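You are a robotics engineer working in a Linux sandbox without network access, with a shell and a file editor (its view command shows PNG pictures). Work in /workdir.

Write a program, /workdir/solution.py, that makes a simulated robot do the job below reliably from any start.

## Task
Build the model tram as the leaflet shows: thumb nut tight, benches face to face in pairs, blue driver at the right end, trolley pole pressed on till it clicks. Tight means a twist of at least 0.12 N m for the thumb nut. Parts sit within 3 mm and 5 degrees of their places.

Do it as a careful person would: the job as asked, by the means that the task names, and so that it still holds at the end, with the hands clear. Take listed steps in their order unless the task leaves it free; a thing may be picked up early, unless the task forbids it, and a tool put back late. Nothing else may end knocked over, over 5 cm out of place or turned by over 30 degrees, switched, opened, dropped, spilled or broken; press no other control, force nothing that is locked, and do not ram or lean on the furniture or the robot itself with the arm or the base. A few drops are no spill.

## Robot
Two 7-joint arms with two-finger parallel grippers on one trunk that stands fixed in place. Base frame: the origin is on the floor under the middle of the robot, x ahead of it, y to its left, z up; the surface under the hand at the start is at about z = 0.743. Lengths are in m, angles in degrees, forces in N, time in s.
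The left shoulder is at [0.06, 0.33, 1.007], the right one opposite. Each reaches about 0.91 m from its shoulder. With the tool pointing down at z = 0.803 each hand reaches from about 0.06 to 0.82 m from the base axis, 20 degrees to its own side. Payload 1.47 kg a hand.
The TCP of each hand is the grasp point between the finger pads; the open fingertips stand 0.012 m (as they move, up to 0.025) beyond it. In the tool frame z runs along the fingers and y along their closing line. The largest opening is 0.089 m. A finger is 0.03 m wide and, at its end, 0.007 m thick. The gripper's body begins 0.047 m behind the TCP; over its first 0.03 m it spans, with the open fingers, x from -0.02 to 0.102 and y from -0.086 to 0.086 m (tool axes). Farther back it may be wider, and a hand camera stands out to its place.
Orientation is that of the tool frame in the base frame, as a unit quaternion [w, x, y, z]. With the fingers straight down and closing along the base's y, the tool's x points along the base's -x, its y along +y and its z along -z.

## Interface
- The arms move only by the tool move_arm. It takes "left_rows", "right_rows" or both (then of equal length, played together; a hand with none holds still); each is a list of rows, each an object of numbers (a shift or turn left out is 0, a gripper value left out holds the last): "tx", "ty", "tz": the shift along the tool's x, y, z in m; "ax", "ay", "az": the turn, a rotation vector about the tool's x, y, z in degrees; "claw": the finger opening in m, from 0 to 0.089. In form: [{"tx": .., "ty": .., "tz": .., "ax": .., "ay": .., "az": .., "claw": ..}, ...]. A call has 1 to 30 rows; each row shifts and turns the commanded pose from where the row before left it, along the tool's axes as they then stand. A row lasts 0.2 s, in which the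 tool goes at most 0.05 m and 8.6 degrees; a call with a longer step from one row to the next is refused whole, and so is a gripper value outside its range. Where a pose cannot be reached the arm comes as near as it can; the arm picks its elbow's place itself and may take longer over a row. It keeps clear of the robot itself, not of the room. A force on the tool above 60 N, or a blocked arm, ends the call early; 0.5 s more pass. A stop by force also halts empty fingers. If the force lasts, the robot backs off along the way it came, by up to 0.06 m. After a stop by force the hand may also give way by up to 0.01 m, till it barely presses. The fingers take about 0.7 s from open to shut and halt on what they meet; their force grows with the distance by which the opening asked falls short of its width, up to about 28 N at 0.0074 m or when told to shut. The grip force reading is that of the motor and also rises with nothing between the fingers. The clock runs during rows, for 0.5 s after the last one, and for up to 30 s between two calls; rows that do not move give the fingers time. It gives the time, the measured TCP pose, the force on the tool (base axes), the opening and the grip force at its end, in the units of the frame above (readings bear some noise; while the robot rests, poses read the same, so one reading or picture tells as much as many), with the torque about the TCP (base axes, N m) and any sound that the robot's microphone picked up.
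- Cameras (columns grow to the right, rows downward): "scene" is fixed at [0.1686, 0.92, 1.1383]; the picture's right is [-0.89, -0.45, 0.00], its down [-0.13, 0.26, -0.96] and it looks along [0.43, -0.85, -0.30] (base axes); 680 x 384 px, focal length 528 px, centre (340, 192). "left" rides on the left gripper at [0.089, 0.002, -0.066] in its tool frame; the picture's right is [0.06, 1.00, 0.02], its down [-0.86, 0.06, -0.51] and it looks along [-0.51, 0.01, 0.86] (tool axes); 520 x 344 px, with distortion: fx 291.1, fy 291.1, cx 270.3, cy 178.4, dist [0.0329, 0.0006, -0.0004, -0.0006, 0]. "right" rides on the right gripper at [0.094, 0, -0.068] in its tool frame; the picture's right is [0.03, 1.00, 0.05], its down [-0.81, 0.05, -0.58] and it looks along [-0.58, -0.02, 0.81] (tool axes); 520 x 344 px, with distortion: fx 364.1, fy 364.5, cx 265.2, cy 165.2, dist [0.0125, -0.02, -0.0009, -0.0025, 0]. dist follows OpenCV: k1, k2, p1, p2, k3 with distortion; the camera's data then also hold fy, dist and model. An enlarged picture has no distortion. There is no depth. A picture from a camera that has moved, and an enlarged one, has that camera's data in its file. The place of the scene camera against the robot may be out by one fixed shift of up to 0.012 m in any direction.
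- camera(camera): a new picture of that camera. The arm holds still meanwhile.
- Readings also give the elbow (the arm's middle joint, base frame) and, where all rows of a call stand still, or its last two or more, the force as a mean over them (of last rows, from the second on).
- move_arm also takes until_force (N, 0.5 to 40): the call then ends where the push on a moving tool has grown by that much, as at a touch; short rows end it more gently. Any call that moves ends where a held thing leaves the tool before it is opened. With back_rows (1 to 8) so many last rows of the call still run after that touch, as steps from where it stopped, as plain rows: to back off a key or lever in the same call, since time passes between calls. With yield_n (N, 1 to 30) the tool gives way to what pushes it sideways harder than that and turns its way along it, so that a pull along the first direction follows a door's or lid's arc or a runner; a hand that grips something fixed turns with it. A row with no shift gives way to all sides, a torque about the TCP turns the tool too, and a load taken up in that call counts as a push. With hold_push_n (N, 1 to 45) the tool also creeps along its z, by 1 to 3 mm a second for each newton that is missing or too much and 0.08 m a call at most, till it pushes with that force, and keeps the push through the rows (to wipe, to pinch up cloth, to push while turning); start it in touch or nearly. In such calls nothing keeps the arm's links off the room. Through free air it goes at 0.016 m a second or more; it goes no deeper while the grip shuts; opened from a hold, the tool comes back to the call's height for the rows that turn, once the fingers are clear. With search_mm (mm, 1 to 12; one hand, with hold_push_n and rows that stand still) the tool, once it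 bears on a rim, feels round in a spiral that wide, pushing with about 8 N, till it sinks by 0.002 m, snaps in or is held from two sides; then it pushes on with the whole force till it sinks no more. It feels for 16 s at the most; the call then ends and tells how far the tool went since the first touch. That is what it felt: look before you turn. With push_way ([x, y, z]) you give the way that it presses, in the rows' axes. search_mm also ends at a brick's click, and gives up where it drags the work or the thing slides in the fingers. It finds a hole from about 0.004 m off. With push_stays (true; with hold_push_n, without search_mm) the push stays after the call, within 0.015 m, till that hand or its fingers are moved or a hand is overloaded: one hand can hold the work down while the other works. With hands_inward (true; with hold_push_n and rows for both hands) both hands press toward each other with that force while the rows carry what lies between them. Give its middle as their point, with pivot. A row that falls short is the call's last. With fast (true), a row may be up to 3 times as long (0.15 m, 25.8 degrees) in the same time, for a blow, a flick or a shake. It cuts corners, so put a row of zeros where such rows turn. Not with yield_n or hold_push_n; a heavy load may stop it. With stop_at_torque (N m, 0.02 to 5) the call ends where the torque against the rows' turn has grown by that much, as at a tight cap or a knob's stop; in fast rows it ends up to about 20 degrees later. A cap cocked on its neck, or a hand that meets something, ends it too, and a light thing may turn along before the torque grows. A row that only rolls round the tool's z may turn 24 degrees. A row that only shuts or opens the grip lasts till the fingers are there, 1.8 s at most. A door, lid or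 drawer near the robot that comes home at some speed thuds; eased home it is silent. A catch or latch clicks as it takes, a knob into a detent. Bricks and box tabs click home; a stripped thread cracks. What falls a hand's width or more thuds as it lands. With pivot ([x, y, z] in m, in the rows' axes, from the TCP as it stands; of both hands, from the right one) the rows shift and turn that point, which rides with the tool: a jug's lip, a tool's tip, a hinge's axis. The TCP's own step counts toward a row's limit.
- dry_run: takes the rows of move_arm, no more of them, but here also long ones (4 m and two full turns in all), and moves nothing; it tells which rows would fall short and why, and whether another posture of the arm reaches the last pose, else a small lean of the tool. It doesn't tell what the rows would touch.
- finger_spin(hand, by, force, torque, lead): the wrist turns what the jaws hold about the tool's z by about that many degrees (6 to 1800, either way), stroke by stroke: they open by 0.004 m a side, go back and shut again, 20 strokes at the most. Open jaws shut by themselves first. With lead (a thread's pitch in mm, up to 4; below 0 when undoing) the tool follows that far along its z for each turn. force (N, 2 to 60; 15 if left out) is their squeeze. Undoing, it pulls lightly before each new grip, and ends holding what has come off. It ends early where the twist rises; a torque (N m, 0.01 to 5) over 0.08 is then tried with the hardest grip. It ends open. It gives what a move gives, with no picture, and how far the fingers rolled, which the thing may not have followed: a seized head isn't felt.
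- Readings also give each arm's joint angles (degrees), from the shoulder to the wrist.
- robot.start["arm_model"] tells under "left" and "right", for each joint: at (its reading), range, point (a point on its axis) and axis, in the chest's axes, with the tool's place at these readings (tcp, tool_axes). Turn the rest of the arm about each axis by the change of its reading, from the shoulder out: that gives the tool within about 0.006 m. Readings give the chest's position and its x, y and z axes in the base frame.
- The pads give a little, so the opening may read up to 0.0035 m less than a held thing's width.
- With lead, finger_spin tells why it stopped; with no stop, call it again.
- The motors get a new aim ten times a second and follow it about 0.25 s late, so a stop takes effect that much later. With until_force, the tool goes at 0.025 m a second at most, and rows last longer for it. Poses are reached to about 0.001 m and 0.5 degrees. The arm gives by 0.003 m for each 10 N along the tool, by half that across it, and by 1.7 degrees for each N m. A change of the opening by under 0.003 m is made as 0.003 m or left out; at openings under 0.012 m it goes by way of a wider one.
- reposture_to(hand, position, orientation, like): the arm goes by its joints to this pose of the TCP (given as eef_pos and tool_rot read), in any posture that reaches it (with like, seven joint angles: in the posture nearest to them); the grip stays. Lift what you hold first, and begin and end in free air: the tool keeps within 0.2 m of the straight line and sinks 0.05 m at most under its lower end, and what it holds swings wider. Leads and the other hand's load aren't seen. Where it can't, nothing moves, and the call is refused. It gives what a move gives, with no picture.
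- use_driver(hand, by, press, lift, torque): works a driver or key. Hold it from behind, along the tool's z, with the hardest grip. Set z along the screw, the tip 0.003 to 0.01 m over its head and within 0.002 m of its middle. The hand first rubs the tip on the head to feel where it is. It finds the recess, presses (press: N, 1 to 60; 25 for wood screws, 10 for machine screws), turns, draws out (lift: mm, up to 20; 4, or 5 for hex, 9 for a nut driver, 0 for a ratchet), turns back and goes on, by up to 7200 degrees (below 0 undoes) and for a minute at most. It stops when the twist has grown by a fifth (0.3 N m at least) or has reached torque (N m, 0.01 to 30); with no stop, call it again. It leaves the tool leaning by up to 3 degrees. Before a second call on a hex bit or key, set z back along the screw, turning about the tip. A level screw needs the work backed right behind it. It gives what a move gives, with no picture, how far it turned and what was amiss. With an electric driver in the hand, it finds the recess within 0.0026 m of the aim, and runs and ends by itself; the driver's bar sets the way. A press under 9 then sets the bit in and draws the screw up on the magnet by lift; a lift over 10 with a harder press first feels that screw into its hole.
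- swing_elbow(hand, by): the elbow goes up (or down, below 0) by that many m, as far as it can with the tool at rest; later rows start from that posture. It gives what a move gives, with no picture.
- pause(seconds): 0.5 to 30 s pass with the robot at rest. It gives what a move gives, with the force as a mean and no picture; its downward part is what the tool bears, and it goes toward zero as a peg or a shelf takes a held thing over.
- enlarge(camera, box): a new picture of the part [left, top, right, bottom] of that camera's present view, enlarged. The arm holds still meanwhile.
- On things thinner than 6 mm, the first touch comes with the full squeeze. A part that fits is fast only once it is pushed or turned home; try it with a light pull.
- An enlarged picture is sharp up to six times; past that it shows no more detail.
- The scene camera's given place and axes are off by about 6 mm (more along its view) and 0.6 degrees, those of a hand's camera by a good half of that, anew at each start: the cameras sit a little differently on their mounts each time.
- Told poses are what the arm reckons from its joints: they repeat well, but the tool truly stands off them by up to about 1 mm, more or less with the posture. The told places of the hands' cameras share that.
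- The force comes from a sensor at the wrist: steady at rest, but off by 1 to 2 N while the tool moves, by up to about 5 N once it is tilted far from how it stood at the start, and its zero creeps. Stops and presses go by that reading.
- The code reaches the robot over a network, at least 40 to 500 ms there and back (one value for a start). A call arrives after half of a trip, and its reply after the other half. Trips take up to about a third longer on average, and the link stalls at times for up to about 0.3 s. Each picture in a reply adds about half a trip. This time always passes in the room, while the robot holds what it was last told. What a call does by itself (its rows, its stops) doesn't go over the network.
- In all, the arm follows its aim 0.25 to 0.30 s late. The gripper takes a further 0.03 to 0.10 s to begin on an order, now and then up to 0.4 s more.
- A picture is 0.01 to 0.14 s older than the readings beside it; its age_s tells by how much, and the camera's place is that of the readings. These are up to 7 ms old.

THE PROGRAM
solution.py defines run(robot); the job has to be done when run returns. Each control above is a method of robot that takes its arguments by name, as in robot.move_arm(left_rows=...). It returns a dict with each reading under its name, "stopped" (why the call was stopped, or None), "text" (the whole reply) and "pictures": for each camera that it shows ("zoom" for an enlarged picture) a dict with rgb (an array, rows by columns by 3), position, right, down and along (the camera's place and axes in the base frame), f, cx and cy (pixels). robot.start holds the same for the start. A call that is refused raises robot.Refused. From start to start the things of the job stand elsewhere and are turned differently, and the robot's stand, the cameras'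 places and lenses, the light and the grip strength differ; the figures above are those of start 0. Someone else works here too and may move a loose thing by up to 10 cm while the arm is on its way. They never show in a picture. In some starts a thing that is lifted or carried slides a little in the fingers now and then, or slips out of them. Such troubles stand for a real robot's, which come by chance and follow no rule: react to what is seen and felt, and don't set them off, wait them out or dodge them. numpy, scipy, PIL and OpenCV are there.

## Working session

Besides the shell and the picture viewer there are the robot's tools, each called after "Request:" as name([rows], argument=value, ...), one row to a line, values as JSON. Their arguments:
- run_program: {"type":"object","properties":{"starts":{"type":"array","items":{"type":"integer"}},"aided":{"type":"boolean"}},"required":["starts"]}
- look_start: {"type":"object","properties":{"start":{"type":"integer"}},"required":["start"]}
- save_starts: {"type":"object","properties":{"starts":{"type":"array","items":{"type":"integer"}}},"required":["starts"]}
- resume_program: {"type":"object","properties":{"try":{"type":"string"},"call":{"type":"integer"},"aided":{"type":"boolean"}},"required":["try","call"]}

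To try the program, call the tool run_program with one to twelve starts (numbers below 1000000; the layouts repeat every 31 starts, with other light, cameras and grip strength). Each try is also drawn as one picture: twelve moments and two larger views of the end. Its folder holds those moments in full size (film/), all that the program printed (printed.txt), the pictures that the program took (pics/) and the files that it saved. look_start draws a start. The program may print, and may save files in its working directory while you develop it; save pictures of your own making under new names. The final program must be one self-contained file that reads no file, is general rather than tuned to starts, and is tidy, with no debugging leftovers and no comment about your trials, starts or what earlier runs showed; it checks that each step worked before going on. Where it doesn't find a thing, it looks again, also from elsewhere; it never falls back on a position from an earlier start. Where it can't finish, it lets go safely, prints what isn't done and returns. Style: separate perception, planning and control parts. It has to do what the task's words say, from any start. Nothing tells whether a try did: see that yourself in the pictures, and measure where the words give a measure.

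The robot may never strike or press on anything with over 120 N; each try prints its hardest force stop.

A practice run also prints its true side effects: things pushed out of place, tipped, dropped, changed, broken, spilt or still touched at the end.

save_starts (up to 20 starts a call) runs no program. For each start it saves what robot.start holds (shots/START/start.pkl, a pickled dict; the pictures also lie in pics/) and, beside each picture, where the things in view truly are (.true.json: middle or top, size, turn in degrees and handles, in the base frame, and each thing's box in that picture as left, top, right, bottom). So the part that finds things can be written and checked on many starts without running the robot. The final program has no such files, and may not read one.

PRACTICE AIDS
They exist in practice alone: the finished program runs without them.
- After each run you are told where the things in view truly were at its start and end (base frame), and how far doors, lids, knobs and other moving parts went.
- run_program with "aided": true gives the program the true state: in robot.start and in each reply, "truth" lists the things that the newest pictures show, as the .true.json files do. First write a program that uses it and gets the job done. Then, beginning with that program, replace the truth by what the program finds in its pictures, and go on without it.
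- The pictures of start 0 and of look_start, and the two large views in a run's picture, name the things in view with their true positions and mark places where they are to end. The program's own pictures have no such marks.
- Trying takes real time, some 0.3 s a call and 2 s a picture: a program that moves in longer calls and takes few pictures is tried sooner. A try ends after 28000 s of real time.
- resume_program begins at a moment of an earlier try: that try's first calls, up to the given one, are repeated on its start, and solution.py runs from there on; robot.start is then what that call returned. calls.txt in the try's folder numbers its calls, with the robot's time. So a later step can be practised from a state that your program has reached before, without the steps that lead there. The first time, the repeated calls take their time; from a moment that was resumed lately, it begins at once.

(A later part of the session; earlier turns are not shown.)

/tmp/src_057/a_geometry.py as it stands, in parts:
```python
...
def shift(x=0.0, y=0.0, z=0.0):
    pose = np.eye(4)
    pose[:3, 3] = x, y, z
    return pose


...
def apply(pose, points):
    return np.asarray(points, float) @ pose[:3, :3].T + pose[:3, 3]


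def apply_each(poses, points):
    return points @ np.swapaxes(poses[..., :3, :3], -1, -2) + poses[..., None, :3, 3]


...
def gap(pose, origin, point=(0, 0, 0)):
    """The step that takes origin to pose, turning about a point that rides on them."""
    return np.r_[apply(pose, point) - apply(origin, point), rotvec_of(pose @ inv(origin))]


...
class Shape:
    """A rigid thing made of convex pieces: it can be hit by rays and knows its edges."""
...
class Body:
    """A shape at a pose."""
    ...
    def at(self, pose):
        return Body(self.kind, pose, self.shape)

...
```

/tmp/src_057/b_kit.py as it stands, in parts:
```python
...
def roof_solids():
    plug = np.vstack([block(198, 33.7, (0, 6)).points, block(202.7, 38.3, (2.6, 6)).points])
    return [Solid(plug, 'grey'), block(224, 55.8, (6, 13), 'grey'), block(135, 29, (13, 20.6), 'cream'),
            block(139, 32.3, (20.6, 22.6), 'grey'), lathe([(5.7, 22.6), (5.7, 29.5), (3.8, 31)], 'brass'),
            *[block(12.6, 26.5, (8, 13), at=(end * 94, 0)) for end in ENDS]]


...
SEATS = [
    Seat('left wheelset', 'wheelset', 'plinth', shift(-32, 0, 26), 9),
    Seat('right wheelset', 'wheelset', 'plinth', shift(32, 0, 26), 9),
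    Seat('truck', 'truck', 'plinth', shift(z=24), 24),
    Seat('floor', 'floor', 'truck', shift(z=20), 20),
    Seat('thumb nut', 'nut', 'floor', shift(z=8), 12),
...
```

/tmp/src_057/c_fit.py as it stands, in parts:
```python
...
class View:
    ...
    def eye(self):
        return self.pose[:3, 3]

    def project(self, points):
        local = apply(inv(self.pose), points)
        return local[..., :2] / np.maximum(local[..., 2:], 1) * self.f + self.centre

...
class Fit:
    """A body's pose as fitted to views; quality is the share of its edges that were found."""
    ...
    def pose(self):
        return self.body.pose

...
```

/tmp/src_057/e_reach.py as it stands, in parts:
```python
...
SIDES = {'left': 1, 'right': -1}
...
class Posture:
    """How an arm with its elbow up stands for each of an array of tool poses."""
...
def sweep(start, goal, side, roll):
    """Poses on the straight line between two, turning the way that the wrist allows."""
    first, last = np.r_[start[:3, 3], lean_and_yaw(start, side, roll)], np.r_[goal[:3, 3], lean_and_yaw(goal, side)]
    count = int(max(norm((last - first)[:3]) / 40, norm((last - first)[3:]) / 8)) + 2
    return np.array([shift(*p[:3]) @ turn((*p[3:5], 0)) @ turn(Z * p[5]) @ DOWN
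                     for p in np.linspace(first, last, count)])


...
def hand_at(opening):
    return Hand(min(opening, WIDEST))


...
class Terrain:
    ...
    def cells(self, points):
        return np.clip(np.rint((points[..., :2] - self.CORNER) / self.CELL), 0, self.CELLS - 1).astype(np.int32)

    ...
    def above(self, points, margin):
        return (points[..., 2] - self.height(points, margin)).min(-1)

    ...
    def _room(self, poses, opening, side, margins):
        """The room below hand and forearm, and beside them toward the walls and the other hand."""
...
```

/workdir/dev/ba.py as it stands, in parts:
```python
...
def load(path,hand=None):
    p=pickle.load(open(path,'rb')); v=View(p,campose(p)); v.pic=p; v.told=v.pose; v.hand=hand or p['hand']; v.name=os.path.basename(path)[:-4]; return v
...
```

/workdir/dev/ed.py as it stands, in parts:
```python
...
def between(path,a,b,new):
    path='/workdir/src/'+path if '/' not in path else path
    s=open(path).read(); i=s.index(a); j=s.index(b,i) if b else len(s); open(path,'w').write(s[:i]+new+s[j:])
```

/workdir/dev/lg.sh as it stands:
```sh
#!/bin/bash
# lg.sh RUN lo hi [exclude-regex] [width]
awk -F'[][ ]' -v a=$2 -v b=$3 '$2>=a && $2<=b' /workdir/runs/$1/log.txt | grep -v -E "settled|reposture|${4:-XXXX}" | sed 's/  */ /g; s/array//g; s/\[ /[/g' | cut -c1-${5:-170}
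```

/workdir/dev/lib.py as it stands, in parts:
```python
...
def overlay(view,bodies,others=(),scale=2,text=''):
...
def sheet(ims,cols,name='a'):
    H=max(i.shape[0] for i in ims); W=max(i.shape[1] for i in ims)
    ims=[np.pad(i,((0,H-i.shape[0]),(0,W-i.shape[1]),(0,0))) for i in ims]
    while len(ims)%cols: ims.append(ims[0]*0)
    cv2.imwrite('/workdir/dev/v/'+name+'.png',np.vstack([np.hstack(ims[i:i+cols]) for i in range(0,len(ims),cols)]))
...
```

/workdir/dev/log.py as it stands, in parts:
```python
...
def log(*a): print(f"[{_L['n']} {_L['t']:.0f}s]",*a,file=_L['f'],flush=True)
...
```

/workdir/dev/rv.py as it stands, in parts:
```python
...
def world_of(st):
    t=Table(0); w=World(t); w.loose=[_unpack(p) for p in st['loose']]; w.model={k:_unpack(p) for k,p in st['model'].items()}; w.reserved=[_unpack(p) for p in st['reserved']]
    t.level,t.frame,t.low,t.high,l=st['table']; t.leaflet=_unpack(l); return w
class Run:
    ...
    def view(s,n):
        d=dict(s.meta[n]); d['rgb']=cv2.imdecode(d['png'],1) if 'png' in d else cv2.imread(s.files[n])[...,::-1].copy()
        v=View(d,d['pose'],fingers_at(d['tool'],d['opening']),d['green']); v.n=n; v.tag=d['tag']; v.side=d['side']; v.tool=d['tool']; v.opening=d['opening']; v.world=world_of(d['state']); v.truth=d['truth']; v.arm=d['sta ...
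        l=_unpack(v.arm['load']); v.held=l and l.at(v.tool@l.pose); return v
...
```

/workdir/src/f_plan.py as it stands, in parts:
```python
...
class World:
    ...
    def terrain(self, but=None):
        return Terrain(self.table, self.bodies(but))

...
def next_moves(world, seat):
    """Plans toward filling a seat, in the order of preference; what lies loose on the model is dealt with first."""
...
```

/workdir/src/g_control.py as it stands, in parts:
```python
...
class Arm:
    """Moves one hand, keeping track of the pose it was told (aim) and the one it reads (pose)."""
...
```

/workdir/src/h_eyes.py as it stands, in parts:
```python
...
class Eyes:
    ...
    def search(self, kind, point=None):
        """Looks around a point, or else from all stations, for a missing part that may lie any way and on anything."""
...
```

```bash
cd /workdir && cat src/e_reach.py
```

```text
# ======================================================================================
# Planning: what an arm reaches, and ways that keep the hand off things
# ======================================================================================

SIDES = {'left': 1, 'right': -1}
OTHER = {'left': 'right', 'right': 'left'}
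WIDEST = 88.5
DOWN = np.diag([1.0, -1.0, -1.0, 1.0])


def shoulder(side):
    return np.array([60.0, 330.0 * SIDES[side], 1007.0])


class Posture:
    """How an arm with its elbow up stands for each of an array of tool poses."""
    UPPER, FORE, FORE_KINK, OFFSET, HAND = 297.7, 351.2, np.radians(12.75), 76.0, 247.0

    def __init__(self, poses, side):
        along = poses[..., :3, 2]
        flange = poses[..., :3, 3] - self.HAND * along - shoulder(side)
        outward = unit(np.cross(along, np.cross(Z, flange)))
        for _ in range(6):
            wrist = flange - self.OFFSET * outward
            length = np.clip(norm(wrist), 100, self.UPPER + self.FORE - 0.01)[..., None]
            dip = np.arccos((length ** 2 + self.FORE ** 2 - self.UPPER ** 2) / (2 * length * self.FORE))
            way, hinge = unit(wrist), unit(np.cross(Z, wrist))
            self.forearm = way * np.cos(dip + self.FORE_KINK) + np.cross(hinge, way) * np.sin(dip + self.FORE_KINK)
            axis = np.cross(self.forearm, along)
            sense = np.where(dot(axis, hinge) < -0.1, -1.0, 1.0)
            outward = unit(outward + 1.5 * unit(np.cross(along, axis * sense)))
        self.wrist, self.stretch = wrist + shoulder(side), norm(wrist)
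        self.bend = (sense * np.degrees(np.arccos(np.clip(dot(self.forearm, along), -1, 1))))[..., 0]
        self.roll = heading((dot(poses[..., :3, 0], outward), dot(poses[..., :3, 1], outward)))[..., 0]
        self.twist = heading((dot(axis * sense, hinge), dot(axis * sense, np.cross(hinge, self.forearm))))[..., 0]

    @property
    def strain(self):
        """Zero in comfort, growing toward the arm's limits, and infinite past them."""
        def past(value, easy, limit):
            return np.maximum(0, (value - easy) / (limit - easy))

        shares = np.array([past(self.stretch, 615, 647), past(self.stretch, 260, 170),
                           past(np.abs(self.roll), 125, 165), past(self.bend, 125, 160)])
        return np.where(shares.max(0) < 1, 3 * (shares ** 2).sum(0) + 3 * np.minimum(1, past(self.bend, 22, 5)), np.inf)


def within_reach(poses, side):
    """Tool poses drawn in toward the shoulder as far as the arm's length asks."""
    posture, poses = Posture(poses, side), poses.copy()
    poses[..., :2, 3] -= unit((posture.wrist - shoulder(side))[..., :2]) * np.maximum(0, posture.stretch - 644)[..., None]
    return poses


def tip_length(opening):
    """How far the fingertips stand beyond the TCP."""
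    return np.sqrt(54.7 ** 2 - (opening / 2 - 9.4) ** 2) - 29.7


def fingers_at(tool, opening):
    return [Body('finger', tool @ turn((0, 0, angle)) @ shift(0, opening / 2, tip_length(opening)))
            for angle in (0, 180)]


def lean_and_yaw(pose, side, roll=None):
    """A tool's lean off the vertical, and its yaw counted on from the middle of the wrist's range."""
    lean = swing(-Z, pose[:3, 2])
    posture = Posture(pose, side)
    near = heading(posture.wrist - shoulder(side)) + (posture.roll if roll is None else roll)
    return np.r_[lean[:2], near + wrap(heading((turn(-lean) @ pose)[:3, 0]) - near)]


def sweep(start, goal, side, roll):
    """Poses on the straight line between two, turning the way that the wrist allows."""
    first, last = np.r_[start[:3, 3], lean_and_yaw(start, side, roll)], np.r_[goal[:3, 3], lean_and_yaw(goal, side)]
    count = int(max(norm((last - first)[:3]) / 40, norm((last - first)[3:]) / 8)) + 2
    return np.array([shift(*p[:3]) @ turn((*p[3:5], 0)) @ turn(Z * p[5]) @ DOWN
                     for p in np.linspace(first, last, count)])


class Hand:
    """The room that a gripper takes at an opening: as a shape, and as points on fingers, body and wrist."""
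    BODY = [block((-22, 30), 106, (-80, -47), 'white'), block(74, 106, (-150, -80), 'white'),
            block((-57, -31), 32, (-122, -80), 'finger'), block((73, 113), 40, (-102, -62), 'finger'),
            Solid([(x, y, z) for x, z in ((37, -120), (37, -140), (85, -90), (85, -105)) for y in (-9, 9)], 'finger')]
    WRIST = rod(96, (-295, -150), 'white', sides=8)

    def __init__(self, opening):
        pieces = [[solid.moved(finger.pose) for finger in fingers_at(np.eye(4), opening)]
                  for solid in SHAPES['finger'].solids]
        self.shape = Shape([*sum(pieces, []), *self.BODY, self.WRIST])
        self.fingers = np.vstack([solid.skin(4) for solid in sum(pieces[:3], [])])
        self.body = np.vstack([solid.skin(14) for solid in pieces[3] + self.BODY])
        self.wrist = self.WRIST.skin(30)


@functools.cache
def hand_at(opening):
    return Hand(min(opening, WIDEST))


def waiting_pose(table, side):
    """Where a hand waits while the other one works: as far out to its side as walls allow."""
    spots = [np.r_[apply(turn(Z * SIDES[side] * angle), X * 370)[:2] + shoulder(side)[:2], table.level + 230]
             for angle in range(55, -5, -5)]
    return shift(*next((spot for spot in spots if table.wall_gap(spot) > 110), spots[-1])) @ DOWN


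class Terrain:
    """The heights of the things on the table, each spread sideways by a few margins."""
    CELL, CORNER, CELLS = 2.0, np.array([0.0, -1000.0]), np.array([700, 1000])
    TALLEST_LOOSE = 60.0

    def __init__(self, table, bodies):
        self.table = table
        self.other_hand = {side: waiting_pose(table, other)[:2, 3] + (20, 0) for side, other in OTHER.items()}
        self.top = np.full(self.CELLS[::-1], table.level, np.float32)
        pieces = [apply(body.pose, solid.points) for body in bodies for solid in body.shape.solids if solid.paint]
        for points in sorted(pieces, key=lambda points: points[:, 2].max()):
            cv2.fillConvexPoly(self.top, cv2.convexHull(self.cells(points)), float(points[:, 2].max()))
        self.spread = {margin: cv2.dilate(self.top, np.ones((margin + 1,) * 2, np.uint8)) for margin in (2, 8, 22, 40)}

    def cells(self, points):
        return np.clip(np.rint((points[..., :2] - self.CORNER) / self.CELL), 0, self.CELLS - 1).astype(np.int32)

    def height(self, points, margin=2):
        cells = self.cells(points)
        return self.spread[margin][cells[..., 1], cells[..., 0]]

    def above(self, points, margin):
        return (points[..., 2] - self.height(points, margin)).min(-1)

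    def free_radius(self, points):
        empty = cv2.distanceTransform((self.top < self.table.level + 1).astype(np.uint8), cv2.DIST_L2, 5)
        cells = self.cells(points)
        return np.minimum(self.CELL * empty[cells[..., 1], cells[..., 0]], self.table.edge_gap(points) - 25)

    def headroom(self, poses, opening, side, margins=(2, 8)):
        """How far tool poses could sink before hand or forearm meet something; far below zero where they cannot be."""
        below, beside = self._room(poses, opening, side, margins)
        return np.where(beside > 0, below, -1000)

    def _room(self, poses, opening, side, margins):
        """The room below hand and forearm, and beside them toward the walls and the other hand."""
        hand, posture = hand_at(round(opening)), Posture(poses, side)
        ring = np.array([(0, 0, -55), *[apply(turn(Z * angle), (55, 0, -35)) for angle in range(0, 360, 45)]])
        arm = np.concatenate([apply_each(poses, hand.wrist),
                              *[(posture.wrist - back * posture.forearm)[..., None, :] + ring for back in (0, 90, 180)]], -2)
        body = apply_each(poses, hand.body)
        below = np.min([self.above(apply_each(poses, hand.fingers), margins[0]),
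                        self.above(body, margins[1]) - 5, self.above(arm, 22) - 10], 0)
        beside = np.min([self.table.wall_gap(body).min(-1) + 10, self.table.wall_gap(arm).min(-1) - 15,
                         *[norm(points[..., :2] - self.other_hand[side]).min(-1) - 115 for points in (body, arm)]], 0)
        return below, beside

    def route(self, arm, goal):
        """Poses from an arm's present one to a goal, or None. They arch over things; a well-held load is kept low."""
        poses, opening, load = sweep(arm.aim, goal, arm.side, arm.roll), arm.opening, arm.load
        for _ in range(4):
            room, beside = self._room(poses, opening, arm.side, (22, 22))
            if beside.min() > min(0, beside[0]) - 5:
                break
            poses[:, 1, 3] -= 25 * SIDES[arm.side] * np.sin(np.linspace(0, np.pi, len(poses)))
        else:
            return None
        lowest, stays_low = apply_each(poses, hand_at(round(opening)).fingers), load and load.examined
        if load:
            lowest = np.concatenate([lowest, apply_each(poses @ load.pose, load.shape.skin)], -2)
            room = np.minimum(room, self.above(lowest, 40) - 2 - load.shape.radius / 10)
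        if len(poses) > 2 and not stays_low:
            room = np.minimum(room, lowest[..., 2].min(-1) - self.table.level - self.TALLEST_LOOSE)
        if room.min() < -250:
            return None
        needed = maximum_filter1d(poses[:, 2, 3] - room + 14, 3)
        arch = np.minimum(np.maximum.accumulate(needed), np.maximum.accumulate(needed[::-1])[::-1])
        poses[:, 2, 3] = grey_closing(needed, 3) if stays_low and len(poses) > 3 else np.maximum(poses[:, 2, 3], arch)
        poses = within_reach(poses, arm.side)
        return [poses[0], *poses, poses[-1], goal]
```

```bash
cd /workdir/dev && grep -n "def leaflet_shape" -A12 ../src/b_kit.py; cat > t51.py <<'E'
from rv import *
import types
R=Run('059_start141'); w=world_of(R.meta[931]['state']); plan=next(next_moves(w,[s for s in SEATS if s.name=='roof'][0]))
print(plan.tool,plan.goal[:3,3]); w.loose.remove(plan.body)
arm=types.SimpleNamespace(aim=shift(z=14)@plan.tool,side='left',opening=56,load=plan.body.at(inv(plan.grip))); arm.roll=Posture(arm.aim,'left').roll; arm.load.examined=True
T=w.terrain(); goal=shift(z=22)@plan.goal@plan.grip; poses=sweep(arm.aim,goal,'left',arm.roll)
print(T._room(poses,56,'left',(22,22))); print(T._room(poses,56,'left',(2,8))[0]); low=apply_each(poses@arm.load.pose,arm.load.shape.skin)
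for m in (2,8,22,40): print(m,T.above(low,m))
im=cv2.cvtColor(np.clip((T.top-w.table.level)*2,0,255).astype('u1'),cv2.COLOR_GRAY2BGR)
for pts,c in ((low[0],(0,0,255)),(low[-1],(0,255,0)),(apply(poses[0],hand_at(56).body),(255,0,0))):
    cc=T.cells(pts); im[cc[:,1],cc[:,0]]=c
cv2.imwrite('v/a.png',cv2.resize(im[400:850,150:600][::-1],None,fx=1.3,fy=1.3))
E
python3 t51.py
```

```text
116:def leaflet_shape(ys):
117-    """The sloping leaflet as a flight of steps; its lower edge runs along y."""
118-    return Shape([block((x, 210), ys, (0, 1.7 * (x + 10)), 'white') for x in range(0, 170, 10)])
119-
120-
121-def finger_solids():
122-    """One finger and its links; the origin is at the tip of its pad, z runs toward the tip."""
123-    links = np.vstack([block(28, (2, 16), (-40, -34)).points, block(28, (-8, 54), (-75, -62)).points])
124-    return [block(29, (0, 2), (-36, -0.5), 'finger'), block(31, (2, 7.1), (-37, 0), 'finger'),
125-            block(16, (7.1, 14), (-45, -8.2), 'finger'), Solid(links, 'finger')]
126-
127-
128-SHAPES = {kind: Shape(solids) for kind, solids in {
[[  1.     0.04   0.   760.07]
 [  0.04  -1.     0.   338.88]
 [  0.    -0.    -1.   764.49]
 [  0.     0.     0.     1.  ]] [740.   430.   739.71]
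(array([17.03, 17.83, 18.63, 19.42,  9.22, 21.02, 21.81, 22.61, 23.41, 24.2 , 17.  ]), array([223.03, 225.7 , 230.2 , 236.53, 244.65, 254.49, 265.97, 278.96, 291.18, 292.02, 294.16]))
[17.03 17.83 18.63 19.42 20.22 21.02 21.81 22.61 23.41 24.2  25.  ]
2 [14.03 14.83 15.63 16.42 17.22 18.02 18.81 19.61 20.41 21.2  22.  ]
8 [14.03 14.83 15.63 16.42 17.22 18.02 18.81 19.61 20.41 21.2  22.  ]
22 [14.03 14.83 15.63 16.42 17.22 18.02 18.81 19.61 20.41 21.2  22.  ]
40 [-268.96   14.83   15.63   16.42   17.22   18.02    8.61    9.41   10.21   11.     11.8 ]
```

View /workdir/dev/v/a.png

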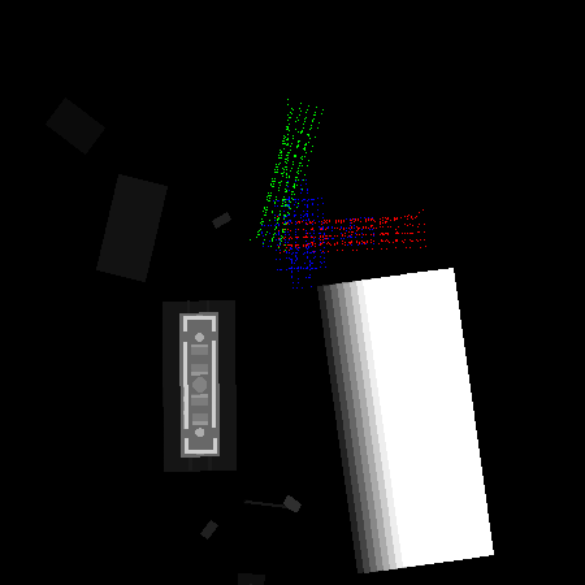

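```bash
cd /workdir/dev && cat > /tmp/e.py <<'E'
from ed import *
between('e_reach.py','    def route(self',"        needed = maximum_filter1d",'''    def _room_on_way(self, arm, poses, margins):
        """The room below hand, forearm and load at each of some poses, and beside them."""
        below, beside = self._room(poses, arm.opening, arm.side, margins)
        if arm.load:
            skin = apply_each(poses @ arm.load.pose, arm.load.shape.skin)
            below = np.minimum(below, self.above(skin, margins[2]) - 2 - arm.load.shape.radius / 10)
        return below, beside

    def route(self, arm, goal):
        """Poses from an arm's present one to a goal, or None. They arch over things; a well-held load is kept low."""
        poses, stays_low = sweep(arm.aim, goal, arm.side, arm.roll), arm.load and arm.load.examined
        for _ in range(4):
            room, beside = self._room_on_way(arm, poses, (22, 22, 40))
            if beside.min() > min(0, beside[0]) - 5:
                break
            poses[:, 1, 3] -= 25 * SIDES[arm.side] * np.sin(np.linspace(0, np.pi, len(poses)))
        else:
            return None
        for end in (slice(3), slice(-3, None)):
            room[end] = np.maximum(room[end], self._room_on_way(arm, poses[end], (8, 8, 8))[0] - 110)
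        if len(poses) > 2 and not stays_low:
            lowest = [hand_at(round(arm.opening)).fingers, *([arm.load.hull] if arm.load else [])]
            heights = apply_each(poses, np.vstack(lowest))[..., 2].min(-1) - self.table.level
            room = np.minimum(room, heights - self.TALLEST_LOOSE)
        if room.min() < -250:
            return None
''')
E
python3 - < /tmp/e.py; cat >> t51.py <<'E'
print(np.array(T.route(arm,goal))[:,:3,3].round().T)
E
python3 t51.py | tail -3; cat > t50.py <<'E'
from rv import *
for name in sorted(glob.glob('/workdir/runs/04[56]*')):
    s=name.split('start')[1]; f=f'/workdir/shots/{s}/start.pkl'
    if not os.path.exists(f): continue
    st=pickle.load(open(f,'rb')); R=Run(os.path.basename(name)); out=[]
    class Rb: start=st
    for side in SIDES:
        tm=Arm(Rb,side).told_mount
        ms=[m for m in R.meta.values() if m['side']==side]; M=[inv(m['tool'])@m['pose']@inv(m['state']['arms'][side]['correction'])@inv(tm) for m in ms if m['tag']!='get_bearings']
        g=np.array([gap(x,np.eye(4)) for x in M]); out.append(np.median(g,0))
    print(s,*out)
E
python3 t50.py
```

```text
[[760. 760. 756. 752. 748. 744. 740. 736. 732. 727. 723. 719. 719. 719.]
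 [339. 339. 340. 342. 343. 344. 346. 347. 349. 350. 351. 353. 353. 353.]
 [902. 902. 902. 792. 792. 792. 802. 802. 802. 802. 802. 802. 802. 786.]]
19 [-0.08 -0.09 -0.4  -0.01 -0.07 -0.  ] [-0.16 -0.02  0.14 -0.02 -0.05  0.03]
20 [ 0.24 -0.34 -0.07  0.09  0.07  0.01] [ 0.14 -0.12  0.2   0.16  0.11  0.05]
21 [ 0.12 -0.13 -0.13 -0.05  0.06  0.05] [ 0.09 -0.03 -0.11 -0.01 -0.02  0.05]
22 [-0.05  0.15  0.19 -0.04 -0.03 -0.05] [ 0.17  0.13  0.1  -0.01  0.01  0.01]
23 [-0.15  0.13 -0.14 -0.02  0.02 -0.02] [-0.18 -0.01 -0.22 -0.06  0.01  0.03]
24 [-0.23 -0.25 -0.13 -0.08 -0.11  0.03] [-0.11 -0.22  0.01 -0.04 -0.06 -0.  ]
25 [ 0.1   0.05 -0.04 -0.04  0.03  0.03] [ 0.17  0.06  0.13 -0.04  0.01 -0.02]
26 [-0.13  0.14  0.19  0.02 -0.07 -0.01] [-0.01 -0.08 -0.27 -0.04  0.05  0.01]
27 [0.01 0.13 0.38 0.04 0.13 0.02] [ 0.27  0.    0.09 -0.06  0.11 -0.06]
28 [ 0.41  0.02  0.15 -0.05  0.06  0.03] [ 0.09 -0.26  0.32 -0.04  0.09  0.04]
29 [-0.15  0.23  0.26 -0.09 -0.12 -0.01] [ 0.08  0.13  0.07 -0.09 -0.06 -0.05]
30 [-0.04  0.   -0.19 -0.06 -0.03 -0.01] [-0.22 -0.    0.12 -0.03 -0.01 -0.06]
20 [ 0.31 -0.32 -0.06  0.06  0.12  0.  ] [ 0.15 -0.09  0.27  0.13  0.13  0.03]
29 [-0.12  0.18  0.33 -0.09 -0.08 -0.  ] [ 0.07  0.17  0.07 -0.09 -0.07 -0.06]Traceback (most recent call last):
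  File "/workdir/dev/t50.py", line 5, in <module>
    st=pickle.load(open(f,'rb')); R=Run(os.path.basename(name)); out=[]
                                    ~~~^^^^^^^^^^^^^^^^^^^^^^^^
  File "/workdir/dev/rv.py", line 11, in __init__
    s.dir=sorted(glob.glob(f'/workdir/runs/{name}') or glob.glob(f'/workdir/runs/{name}*'))[0]; s.meta={d['n']:d for d in pickle.load(open(s.dir+'/views.pkl','rb'))}; s.states=pickle.load(open(s.dir+'/states.pkl','rb'))
                                                                                                                                      ~~~~^^^^^^^^^^^^^^^^^^^^^^^^^
FileNotFoundError: [Errno 2] No such file or directory: '/workdir/runs/046_start95/views.pkl'
```

```bash
cd /workdir/dev && cat > t52.py <<'E'
import glob,re,sys,numpy as np
name=sys.argv[1]; lim=float(sys.argv[2])
for d in sorted(glob.glob('/workdir/runs/05[179]_*')+glob.glob('/workdir/runs/06*')):
    seq=[];out=[]
    for l in open(d+'/log.txt'):
        if 'PLAN' in l: 
            if seq: out.append(f'FAIL{len(seq)}')
            seq=[]; side=re.search(r'(left|right) \w+ \[',l)[1][0]+('h' if 'handover' in l else '')
        if f'HEIGHT {name} ' in l:
            off=np.array(re.search(r'off \[(.*)\]',l)[1].split(),float)
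            if side: seq.append(off)
            if off[2]<lim and side: out.append(f'{side} n={len(seq)} at {off[0]:.1f},{off[1]:.1f}'+(f' first {seq[0][0]:.1f},{seq[0][1]:.1f}' if len(seq)>1 else '')); seq=[]; side=None
    print(d[-3:],' | '.join(out))
E
python3 t52.py "trolley pole" 3.9; grep -n "def pole_solids" -B3 -A10 ../src/b_kit.py; grep -n "'pole'" ../src/b_kit.py | cut -c1-220; grep -n "LOOSE_HEIGHTS" ../src/b_kit.py; grep -n "def roof_solids" -A10 ../src/b_kit.py
```

```text
127 
128 rh n=1 at 0.3,-0.3
129 rh n=1 at -0.3,0.1
130 l n=9 at 1.1,0.2 first 0.0,-0.4
131 
132 rh n=1 at 0.4,0.3
133 
135 lh n=1 at -0.0,0.7
136 rh n=2 at -0.4,0.6 first -0.2,-0.5
t29 lh n=2 at -0.8,-0.0 first -0.3,-0.5
t94 rh n=1 at 0.3,-0.7
t95 rh n=1 at -0.1,-0.2
137 rh n=1 at 0.1,-0.0
138 rh n=10 at -1.1,0.6 first -0.2,-0.4
139 rh n=1 at 0.2,0.5
140 rh n=10 at -1.5,0.3 first 0.2,-0.1
141 
142 rh n=1 at -0.0,-0.5
143 r n=6 at 0.8,-0.7 first -0.3,0.1
144 l n=1 at -0.3,-0.4
145 rh n=1 at -0.3,0.1
146 rh n=2 at -0.7,0.1 first 0.2,0.5
147 rh n=1 at 0.1,-0.2
148 
141 
148 rh n=1 at -0.5,-0.2 | l n=2 at -0.3,0.1 first 0.4,0.5 | l n=1 at 0.1,-0.2
149 rh n=18 at -1.8,-0.1 first 0.1,-0.6
150 lh n=2 at 0.1,0.2 first 0.5,-0.9
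151 rh n=1 at 0.3,-0.1
152 rh n=2 at -0.3,0.8 first -0.0,-0.1
154 rh n=3 at 0.1,-0.3 first -0.3,-0.3
155 r n=1 at 0.1,0.2 | FAIL20 | l n=1 at 0.2,0.2
158 rh n=1 at -0.4,-0.3
160 lh n=2 at -0.4,-0.1 first 0.6,-0.4 | l n=1 at 0.2,0.1
162 rh n=1 at -0.1,0.5
165 rh n=1 at 0.1,0.3
100-POLE_ROD = shift(z=13.25) @ turn((0, -61.2, 0))
101-
102-
103:def pole_solids():
104-    return [lathe([(24, 0.1), (24, 11.3), (23.2, 13), (5, 15)], 'black', sides=24),
105-            rod(2.1, (3, 69.1), 'brass', sides=12).moved(POLE_ROD),
106-            rod(5.9, 2.2, 'brass', sides=12).moved(POLE_ROD @ shift(z=69.1) @ ALONG_Y)]
107-
108-
109-RACK_SLOTS = [shift(0, end * 22, 4) for end in ENDS]
110-
111-
112-def rack_solids():
113-    return [block(150, 76, (0, 9), 'wood'), *[block(132.6, 10.6, (0, 5)).moved(slot) for slot in RACK_SLOTS]]
132:    'box': box_solids(), 'pole': pole_solids(), 'rack': rack_solids(),
155:          'peg': 1, 'wheelset': 2, 'pole': 1, 'bench': 4, 'box': 2, 'nut': 1, 'driver': 1, 'passenger': 1}
159:ONE_WAY = ('bench', 'side', 'cab', 'pole')
167:    'pole': [*[unit(np.array([0.17, end, 0.02])) for end in ENDS], unit(-0.45 * X - 0.89 * Z)],
173:    return LYING_UPS[kind][:2] if kind == 'pole' else [Z]
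257:    'pole': [(apply(POLE_ROD, Z * along), (POLE_ROD @ turn(Z * roll))[:3, 1], 2.3)
266:    'pole': ((5, 0, 3), 24),
270:LOOSE_HEIGHTS = {'nut': 6.2, 'pole': 1.5}
338:    Seat('trolley pole', 'pole', 'roof', shift(z=22.6), 8.4),
270:LOOSE_HEIGHTS = {'nut': 6.2, 'pole': 1.5}
88:def roof_solids():
89-    plug = np.vstack([block(198, 33.7, (0, 6)).points, block(202.7, 38.3, (2.6, 6)).points])
90-    return [Solid(plug, 'grey'), block(224, 55.8, (6, 13), 'grey'), block(135, 29, (13, 20.6), 'cream'),
91-            block(139, 32.3, (20.6, 22.6), 'grey'), lathe([(5.7, 22.6), (5.7, 29.5), (3.8, 31)], 'brass'),
92-            *[block(12.6, 26.5, (8, 13), at=(end * 94, 0)) for end in ENDS]]
93-
94-
95-def box_solids():
96-    return [block(11.9, 25.8, (0, 16.2), 'red'), block(12.1, 20.2, (5.4, 14.5), 'white')]
97-
98-
```

```bash
cd /workdir/dev && ./lg.sh 059_start155 1096 1140 'felt|settled' 170 | cut -c1-150; K=0.75 python3 rv.py 059_start155 1096-1150
```

```text
[1098 1874s] fit check_load pole q=0.86 n=595 [-0.03 0.01 0.19 -0.07 0.25 0.28]
[1098 1874s] fit check_load pole q=0.86 n=591 [-0.2 0.02 0.4 -0.11 0.49 0.28]
[1098 1874s] swivel -0.24998874523115602 to place -0.44125644513083223
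[1098 1874s] fit line_up roof q=0.81 n=489 [-0.11 0.17 -0.19 0. 0. 0.01]
[1101 1879s] HEIGHT trolley pole 3.37 F [-1. -0.2 0.3] T [0.02 -0.16 -0.01] off [0.13 0.23 3.37]
[1104 1882s] fit check_heading pole q=0.90 n=362 [-0.86 -0.64 -0.09 -0. -0. 2.68]
[1104 1882s] swivel 0.2499999976065752 to place 2.9266025567840606
[1104 1882s] LOOSEN trolley pole
[1104 1882s] SETBACK the trolley pole points aside 1
[1104 1882s] INSPECTED 1 []
[1104 1882s] PLAN trolley pole left pole [577. 61. 890.] cost 0.0 w24 lean 0 up [0. -0. 1.] seat
[1113 1898s] fit _fit_or_forget pole q=0.89 n=411 [0.3 -0.23 -0.02 -0. -0. -0.29]
[1117 1905s] grasp 24.0/24 [-0.59 0. 1.07 0. -0.32 0. ] [0. -0.2 -0.9]
[1122 1908s] fit check_load pole q=0.85 n=619 [-0.6 0.26 0.52 0.17 0.39 -0.45]
[1122 1908s] fit check_load pole q=0.87 n=617 [-1.1 0.28 1.1 0.26 0.92 -0.48]
[1122 1908s] swivel 0.49999656719385754 to place 0.9932164592174323
[1122 1908s] fit line_up roof q=0.74 n=504 [0.77 -3.39 0.54 -0. 0. -0.38]
[1126 1912s] fit check_load pole q=0.84 n=632 [-0.04 0.02 0.39 -0.11 0.29 0.36]
[1126 1912s] fit check_load pole q=0.85 n=634 [-0.39 0. 0.8 -0.2 0.64 0.33]
[1126 1912s] swivel 0.4999798052381695 to place 0.3619219592605186
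[1126 1912s] fit line_up roof q=0.68 n=469 [-0.42 -1.18 0.33 -0. 0. -0.22]
[1129 1918s] HEIGHT trolley pole 5.07 F [-0.2 0.5 2.1] T [0.05 0.05 -0.02] off [0.07 -0.03 5.07]
[1133 1924s] HEIGHT trolley pole 4.85 F [-0.2 0.6 2.4] T [0.03 0.07 -0.01] off [-0.05 0.43 4.85]
[1137 1930s] HEIGHT trolley pole 5.05 F [-0.1 0.6 2.4] T [0.04 0.06 -0.01] off [0.61 -0.18 5.05]
```

View /workdir/dev/v/a.png

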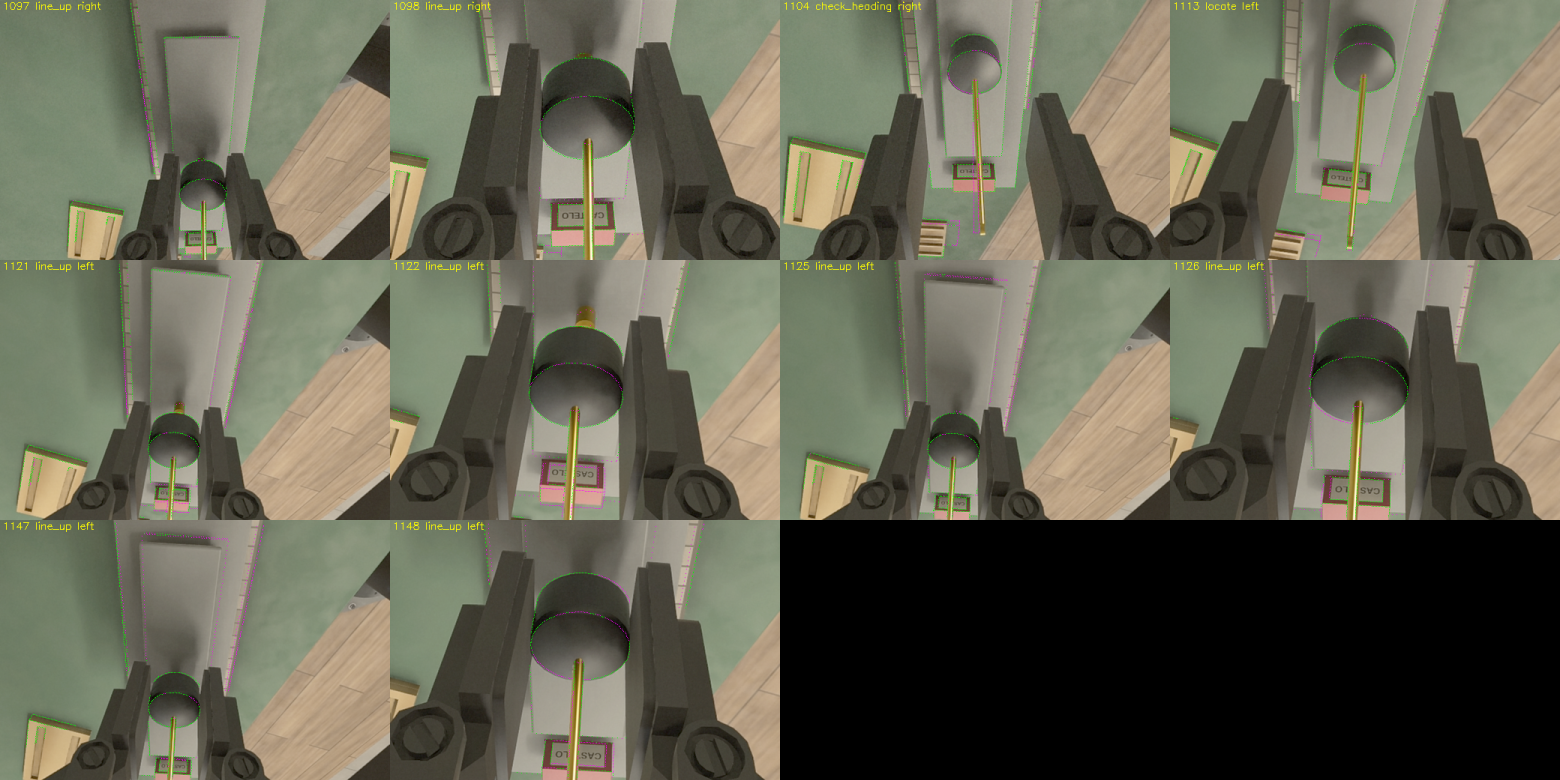

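```bash
cd /workdir/dev && grep -n "def lookouts" -A12 ../src/f_plan.py; cat > t53.py <<'E'
from rv import *
import re
PIN=Shape([roof_solids()[4]]); ims=[]
for d in sorted(glob.glob('/workdir/runs/05[179]_*')):
    R=Run(os.path.basename(d)); first=None; tries=[]
    L=open(d+'/log.txt').read().splitlines()
    for i,l in enumerate(L):
        n=int(l[1:].split()[0]) if l.startswith('[') else 0
        if 'PLAN' in l: first=None; cnt=0
        if 'fit line_up roof' in l and first is None and 'swivel' in L[i-1]: first=n
        if 'HEIGHT trolley pole' in l and first:
            cnt+=1; off=np.array(re.search(r'off \[(.*)\]',l)[1].split(),float)
            if off[2]<3.9 or cnt==20: tries.append((first,n,off,cnt)); first=0
    for first,n,off,cnt in tries:
        vs=[R.view(first-1),R.view(first)]; nxt=min(k for k in R.meta if k>first); w=world_of(R.meta[nxt]['state']); roof=w.model['roof']
        last=world_of(R.meta[min(k for k in R.meta if k>n)]['state']).model['roof']
        good=apply(inv(roof.pose)@last.pose,np.r_[off[:2],0])
        body=Body('roof',roof.pose,Shape(roof_solids()[:4]))
        f=Fit(Body('roof',roof.pose,PIN),vs[1:],[body,vs[1].held],(3,3,.1,.01,.01,.01),5)
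        g=apply(inv(roof.pose),f.pose[:3,3]); print(d[-3:],cnt,'went in at',good[:2].round(1),'pin',g[:2].round(1),'left',(good-g)[:2].round(1),round(f.quality,2),f.count)
        c=vs[1].project(f.body.middle).astype(int); im=overlay(vs[1],[f.body],[vs[1].held],scale=1); im=np.pad(im,((40,40),(40,40),(0,0)))[c[1]:c[1]+80,c[0]:c[0]+80]; ims.append(cv2.resize(im,None,fx=2,fy=2))
sheet(ims,10)
E
python3 t53.py
```

```text
614:def lookouts(world, seat):
615-    """Poses of a held part, clear above the model, in which the hand's camera sees past it to its seat."""
616-    part = Body(seat.kind, world.place_of(seat))
617-    rise = max(body.hull[:, 2].max() for body in world.model.values()) + 12 - part.hull[:, 2].min()
618-    aside = 58 if seat.kind in ('truck', 'floor', 'roof') else 0
619-    return np.array([part.pose @ shift(0, end * aside, rise) for end in ENDS])
620-
621-
622-def easiest_first(tools, side):
623-    return tools[cheapest(Posture(tools, side).strain + norm(tools[:, :2, 3]) / 1000)]
128 1 went in at [ 0.4 -0.2] pin [-0.1  0. ] left [ 0.5 -0.3] 0.89 26
129 1 went in at [-0.5  0.1] pin [0.1 0.1] left [-0.6  0. ] 0.92 71
130 9 went in at [ 0.8 -0.1] pin [0.4 0.1] left [ 0.3 -0.2] 0.0 0
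132 1 went in at [0.4 0.2] pin [0. 0.] left [0.4 0.2] 0.92 33
135 1 went in at [-0.3  0.6] pin [0.3 0. ] left [-0.7  0.6] 0.86 60
136 2 went in at [-0.8  0.5] pin [0.1 0. ] left [-1.   0.5] 0.93 43
t29 2 went in at [-0.9 -0. ] pin [-0.2  0.1] left [-0.8 -0.1] 0.89 37
t94 1 went in at [-0.2 -0.9] pin [ 0.1 -0.1] left [-0.3 -0.9] 0.88 27
t95 1 went in at [-0.1 -0.4] pin [ 0.1 -0. ] left [-0.3 -0.4] 0.99 21
137 1 went in at [-0.1 -0.1] pin [0. 0.] left [-0.2 -0.1] 0.86 18
138 10 went in at [-0.9  0.5] pin [-0.6  0.1] left [-0.3  0.4] 0.91 40
139 1 went in at [0.5 0.7] pin [-0.4  0.2] left [0.9 0.5] 0.92 19
140 10 went in at [-1.6  0.1] pin [-1.4  0.4] left [-0.2 -0.4] 0.86 32
142 1 went in at [ 0.1 -0.8] pin [0.1 0. ] left [ 0.1 -0.8] 0.95 20
143 6 went in at [-0.2 -0.9] pin [-0.   0.1] left [-0.2 -1. ] 0.78 15
144 1 went in at [-0.4 -0.6] pin [-0.  0.] left [-0.4 -0.6] 0.0 0
145 1 went in at [-0.8  0.1] pin [-0.7  0.1] left [-0. -0.] 0.9 14
146 2 went in at [-0.9  0.4] pin [-0.2  0.1] left [-0.7  0.2] 0.82 52
147 1 went in at [ 0.5 -0.5] pin [0.2 0. ] left [ 0.3 -0.5] 0.82 36
148 1 went in at [-0.6 -0.4] pin [0. 0.] left [-0.6 -0.4] 0.0 0
148 2 went in at [-1.   0.1] pin [ 0.1 -0.1] left [-1.1  0.2] 0.85 68
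148 1 went in at [-0.7 -0.4] pin [ 0.1 -0. ] left [-0.8 -0.4] 0.82 90
149 18 went in at [-2.8 -0.5] pin [-1.1 -0.2] left [-1.7 -0.3] 0.91 50
150 2 went in at [0.1 0.1] pin [ 0.2 -0. ] left [-0.1  0.1] 0.81 31
151 1 went in at [ 0.  -0.1] pin [ 0. -0.] left [ 0.  -0.1] 0.0 0
152 2 went in at [-0.1  0.8] pin [-0.7 -0.1] left [0.6 0.9] 0.85 50
154 3 went in at [-0.7 -0.5] pin [ 0.3 -0. ] left [-1.  -0.5] 0.88 63
155 1 went in at [-0.1  0.2] pin [ 0.1 -0.1] left [-0.1  0.2] 0.85 35
155 20 went in at [2.7 0.9] pin [-1.4  0.4] left [4.1 0.4] 0.91 28
155 1 went in at [0.2 0. ] pin [ 0.3 -0. ] left [-0.1  0.1] 0.88 43
158 1 went in at [-0.5 -0.3] pin [1.  0.1] left [-1.5 -0.4] 0.9 24
160 2 went in at [-0.5 -0.2] pin [-0.  -0.1] left [-0.5 -0.1] 0.88 49
160 1 went in at [ 0.1 -0. ] pin [0. 0.] left [ 0.  -0.1] 0.84 58
162 1 went in at [-0.1  0.6] pin [ 0.1 -0.1] left [-0.2  0.7] 0.88 22
165 1 went in at [-0.   0.4] pin [ 0.1 -0. ] left [-0.2  0.4] 0.91 47
```

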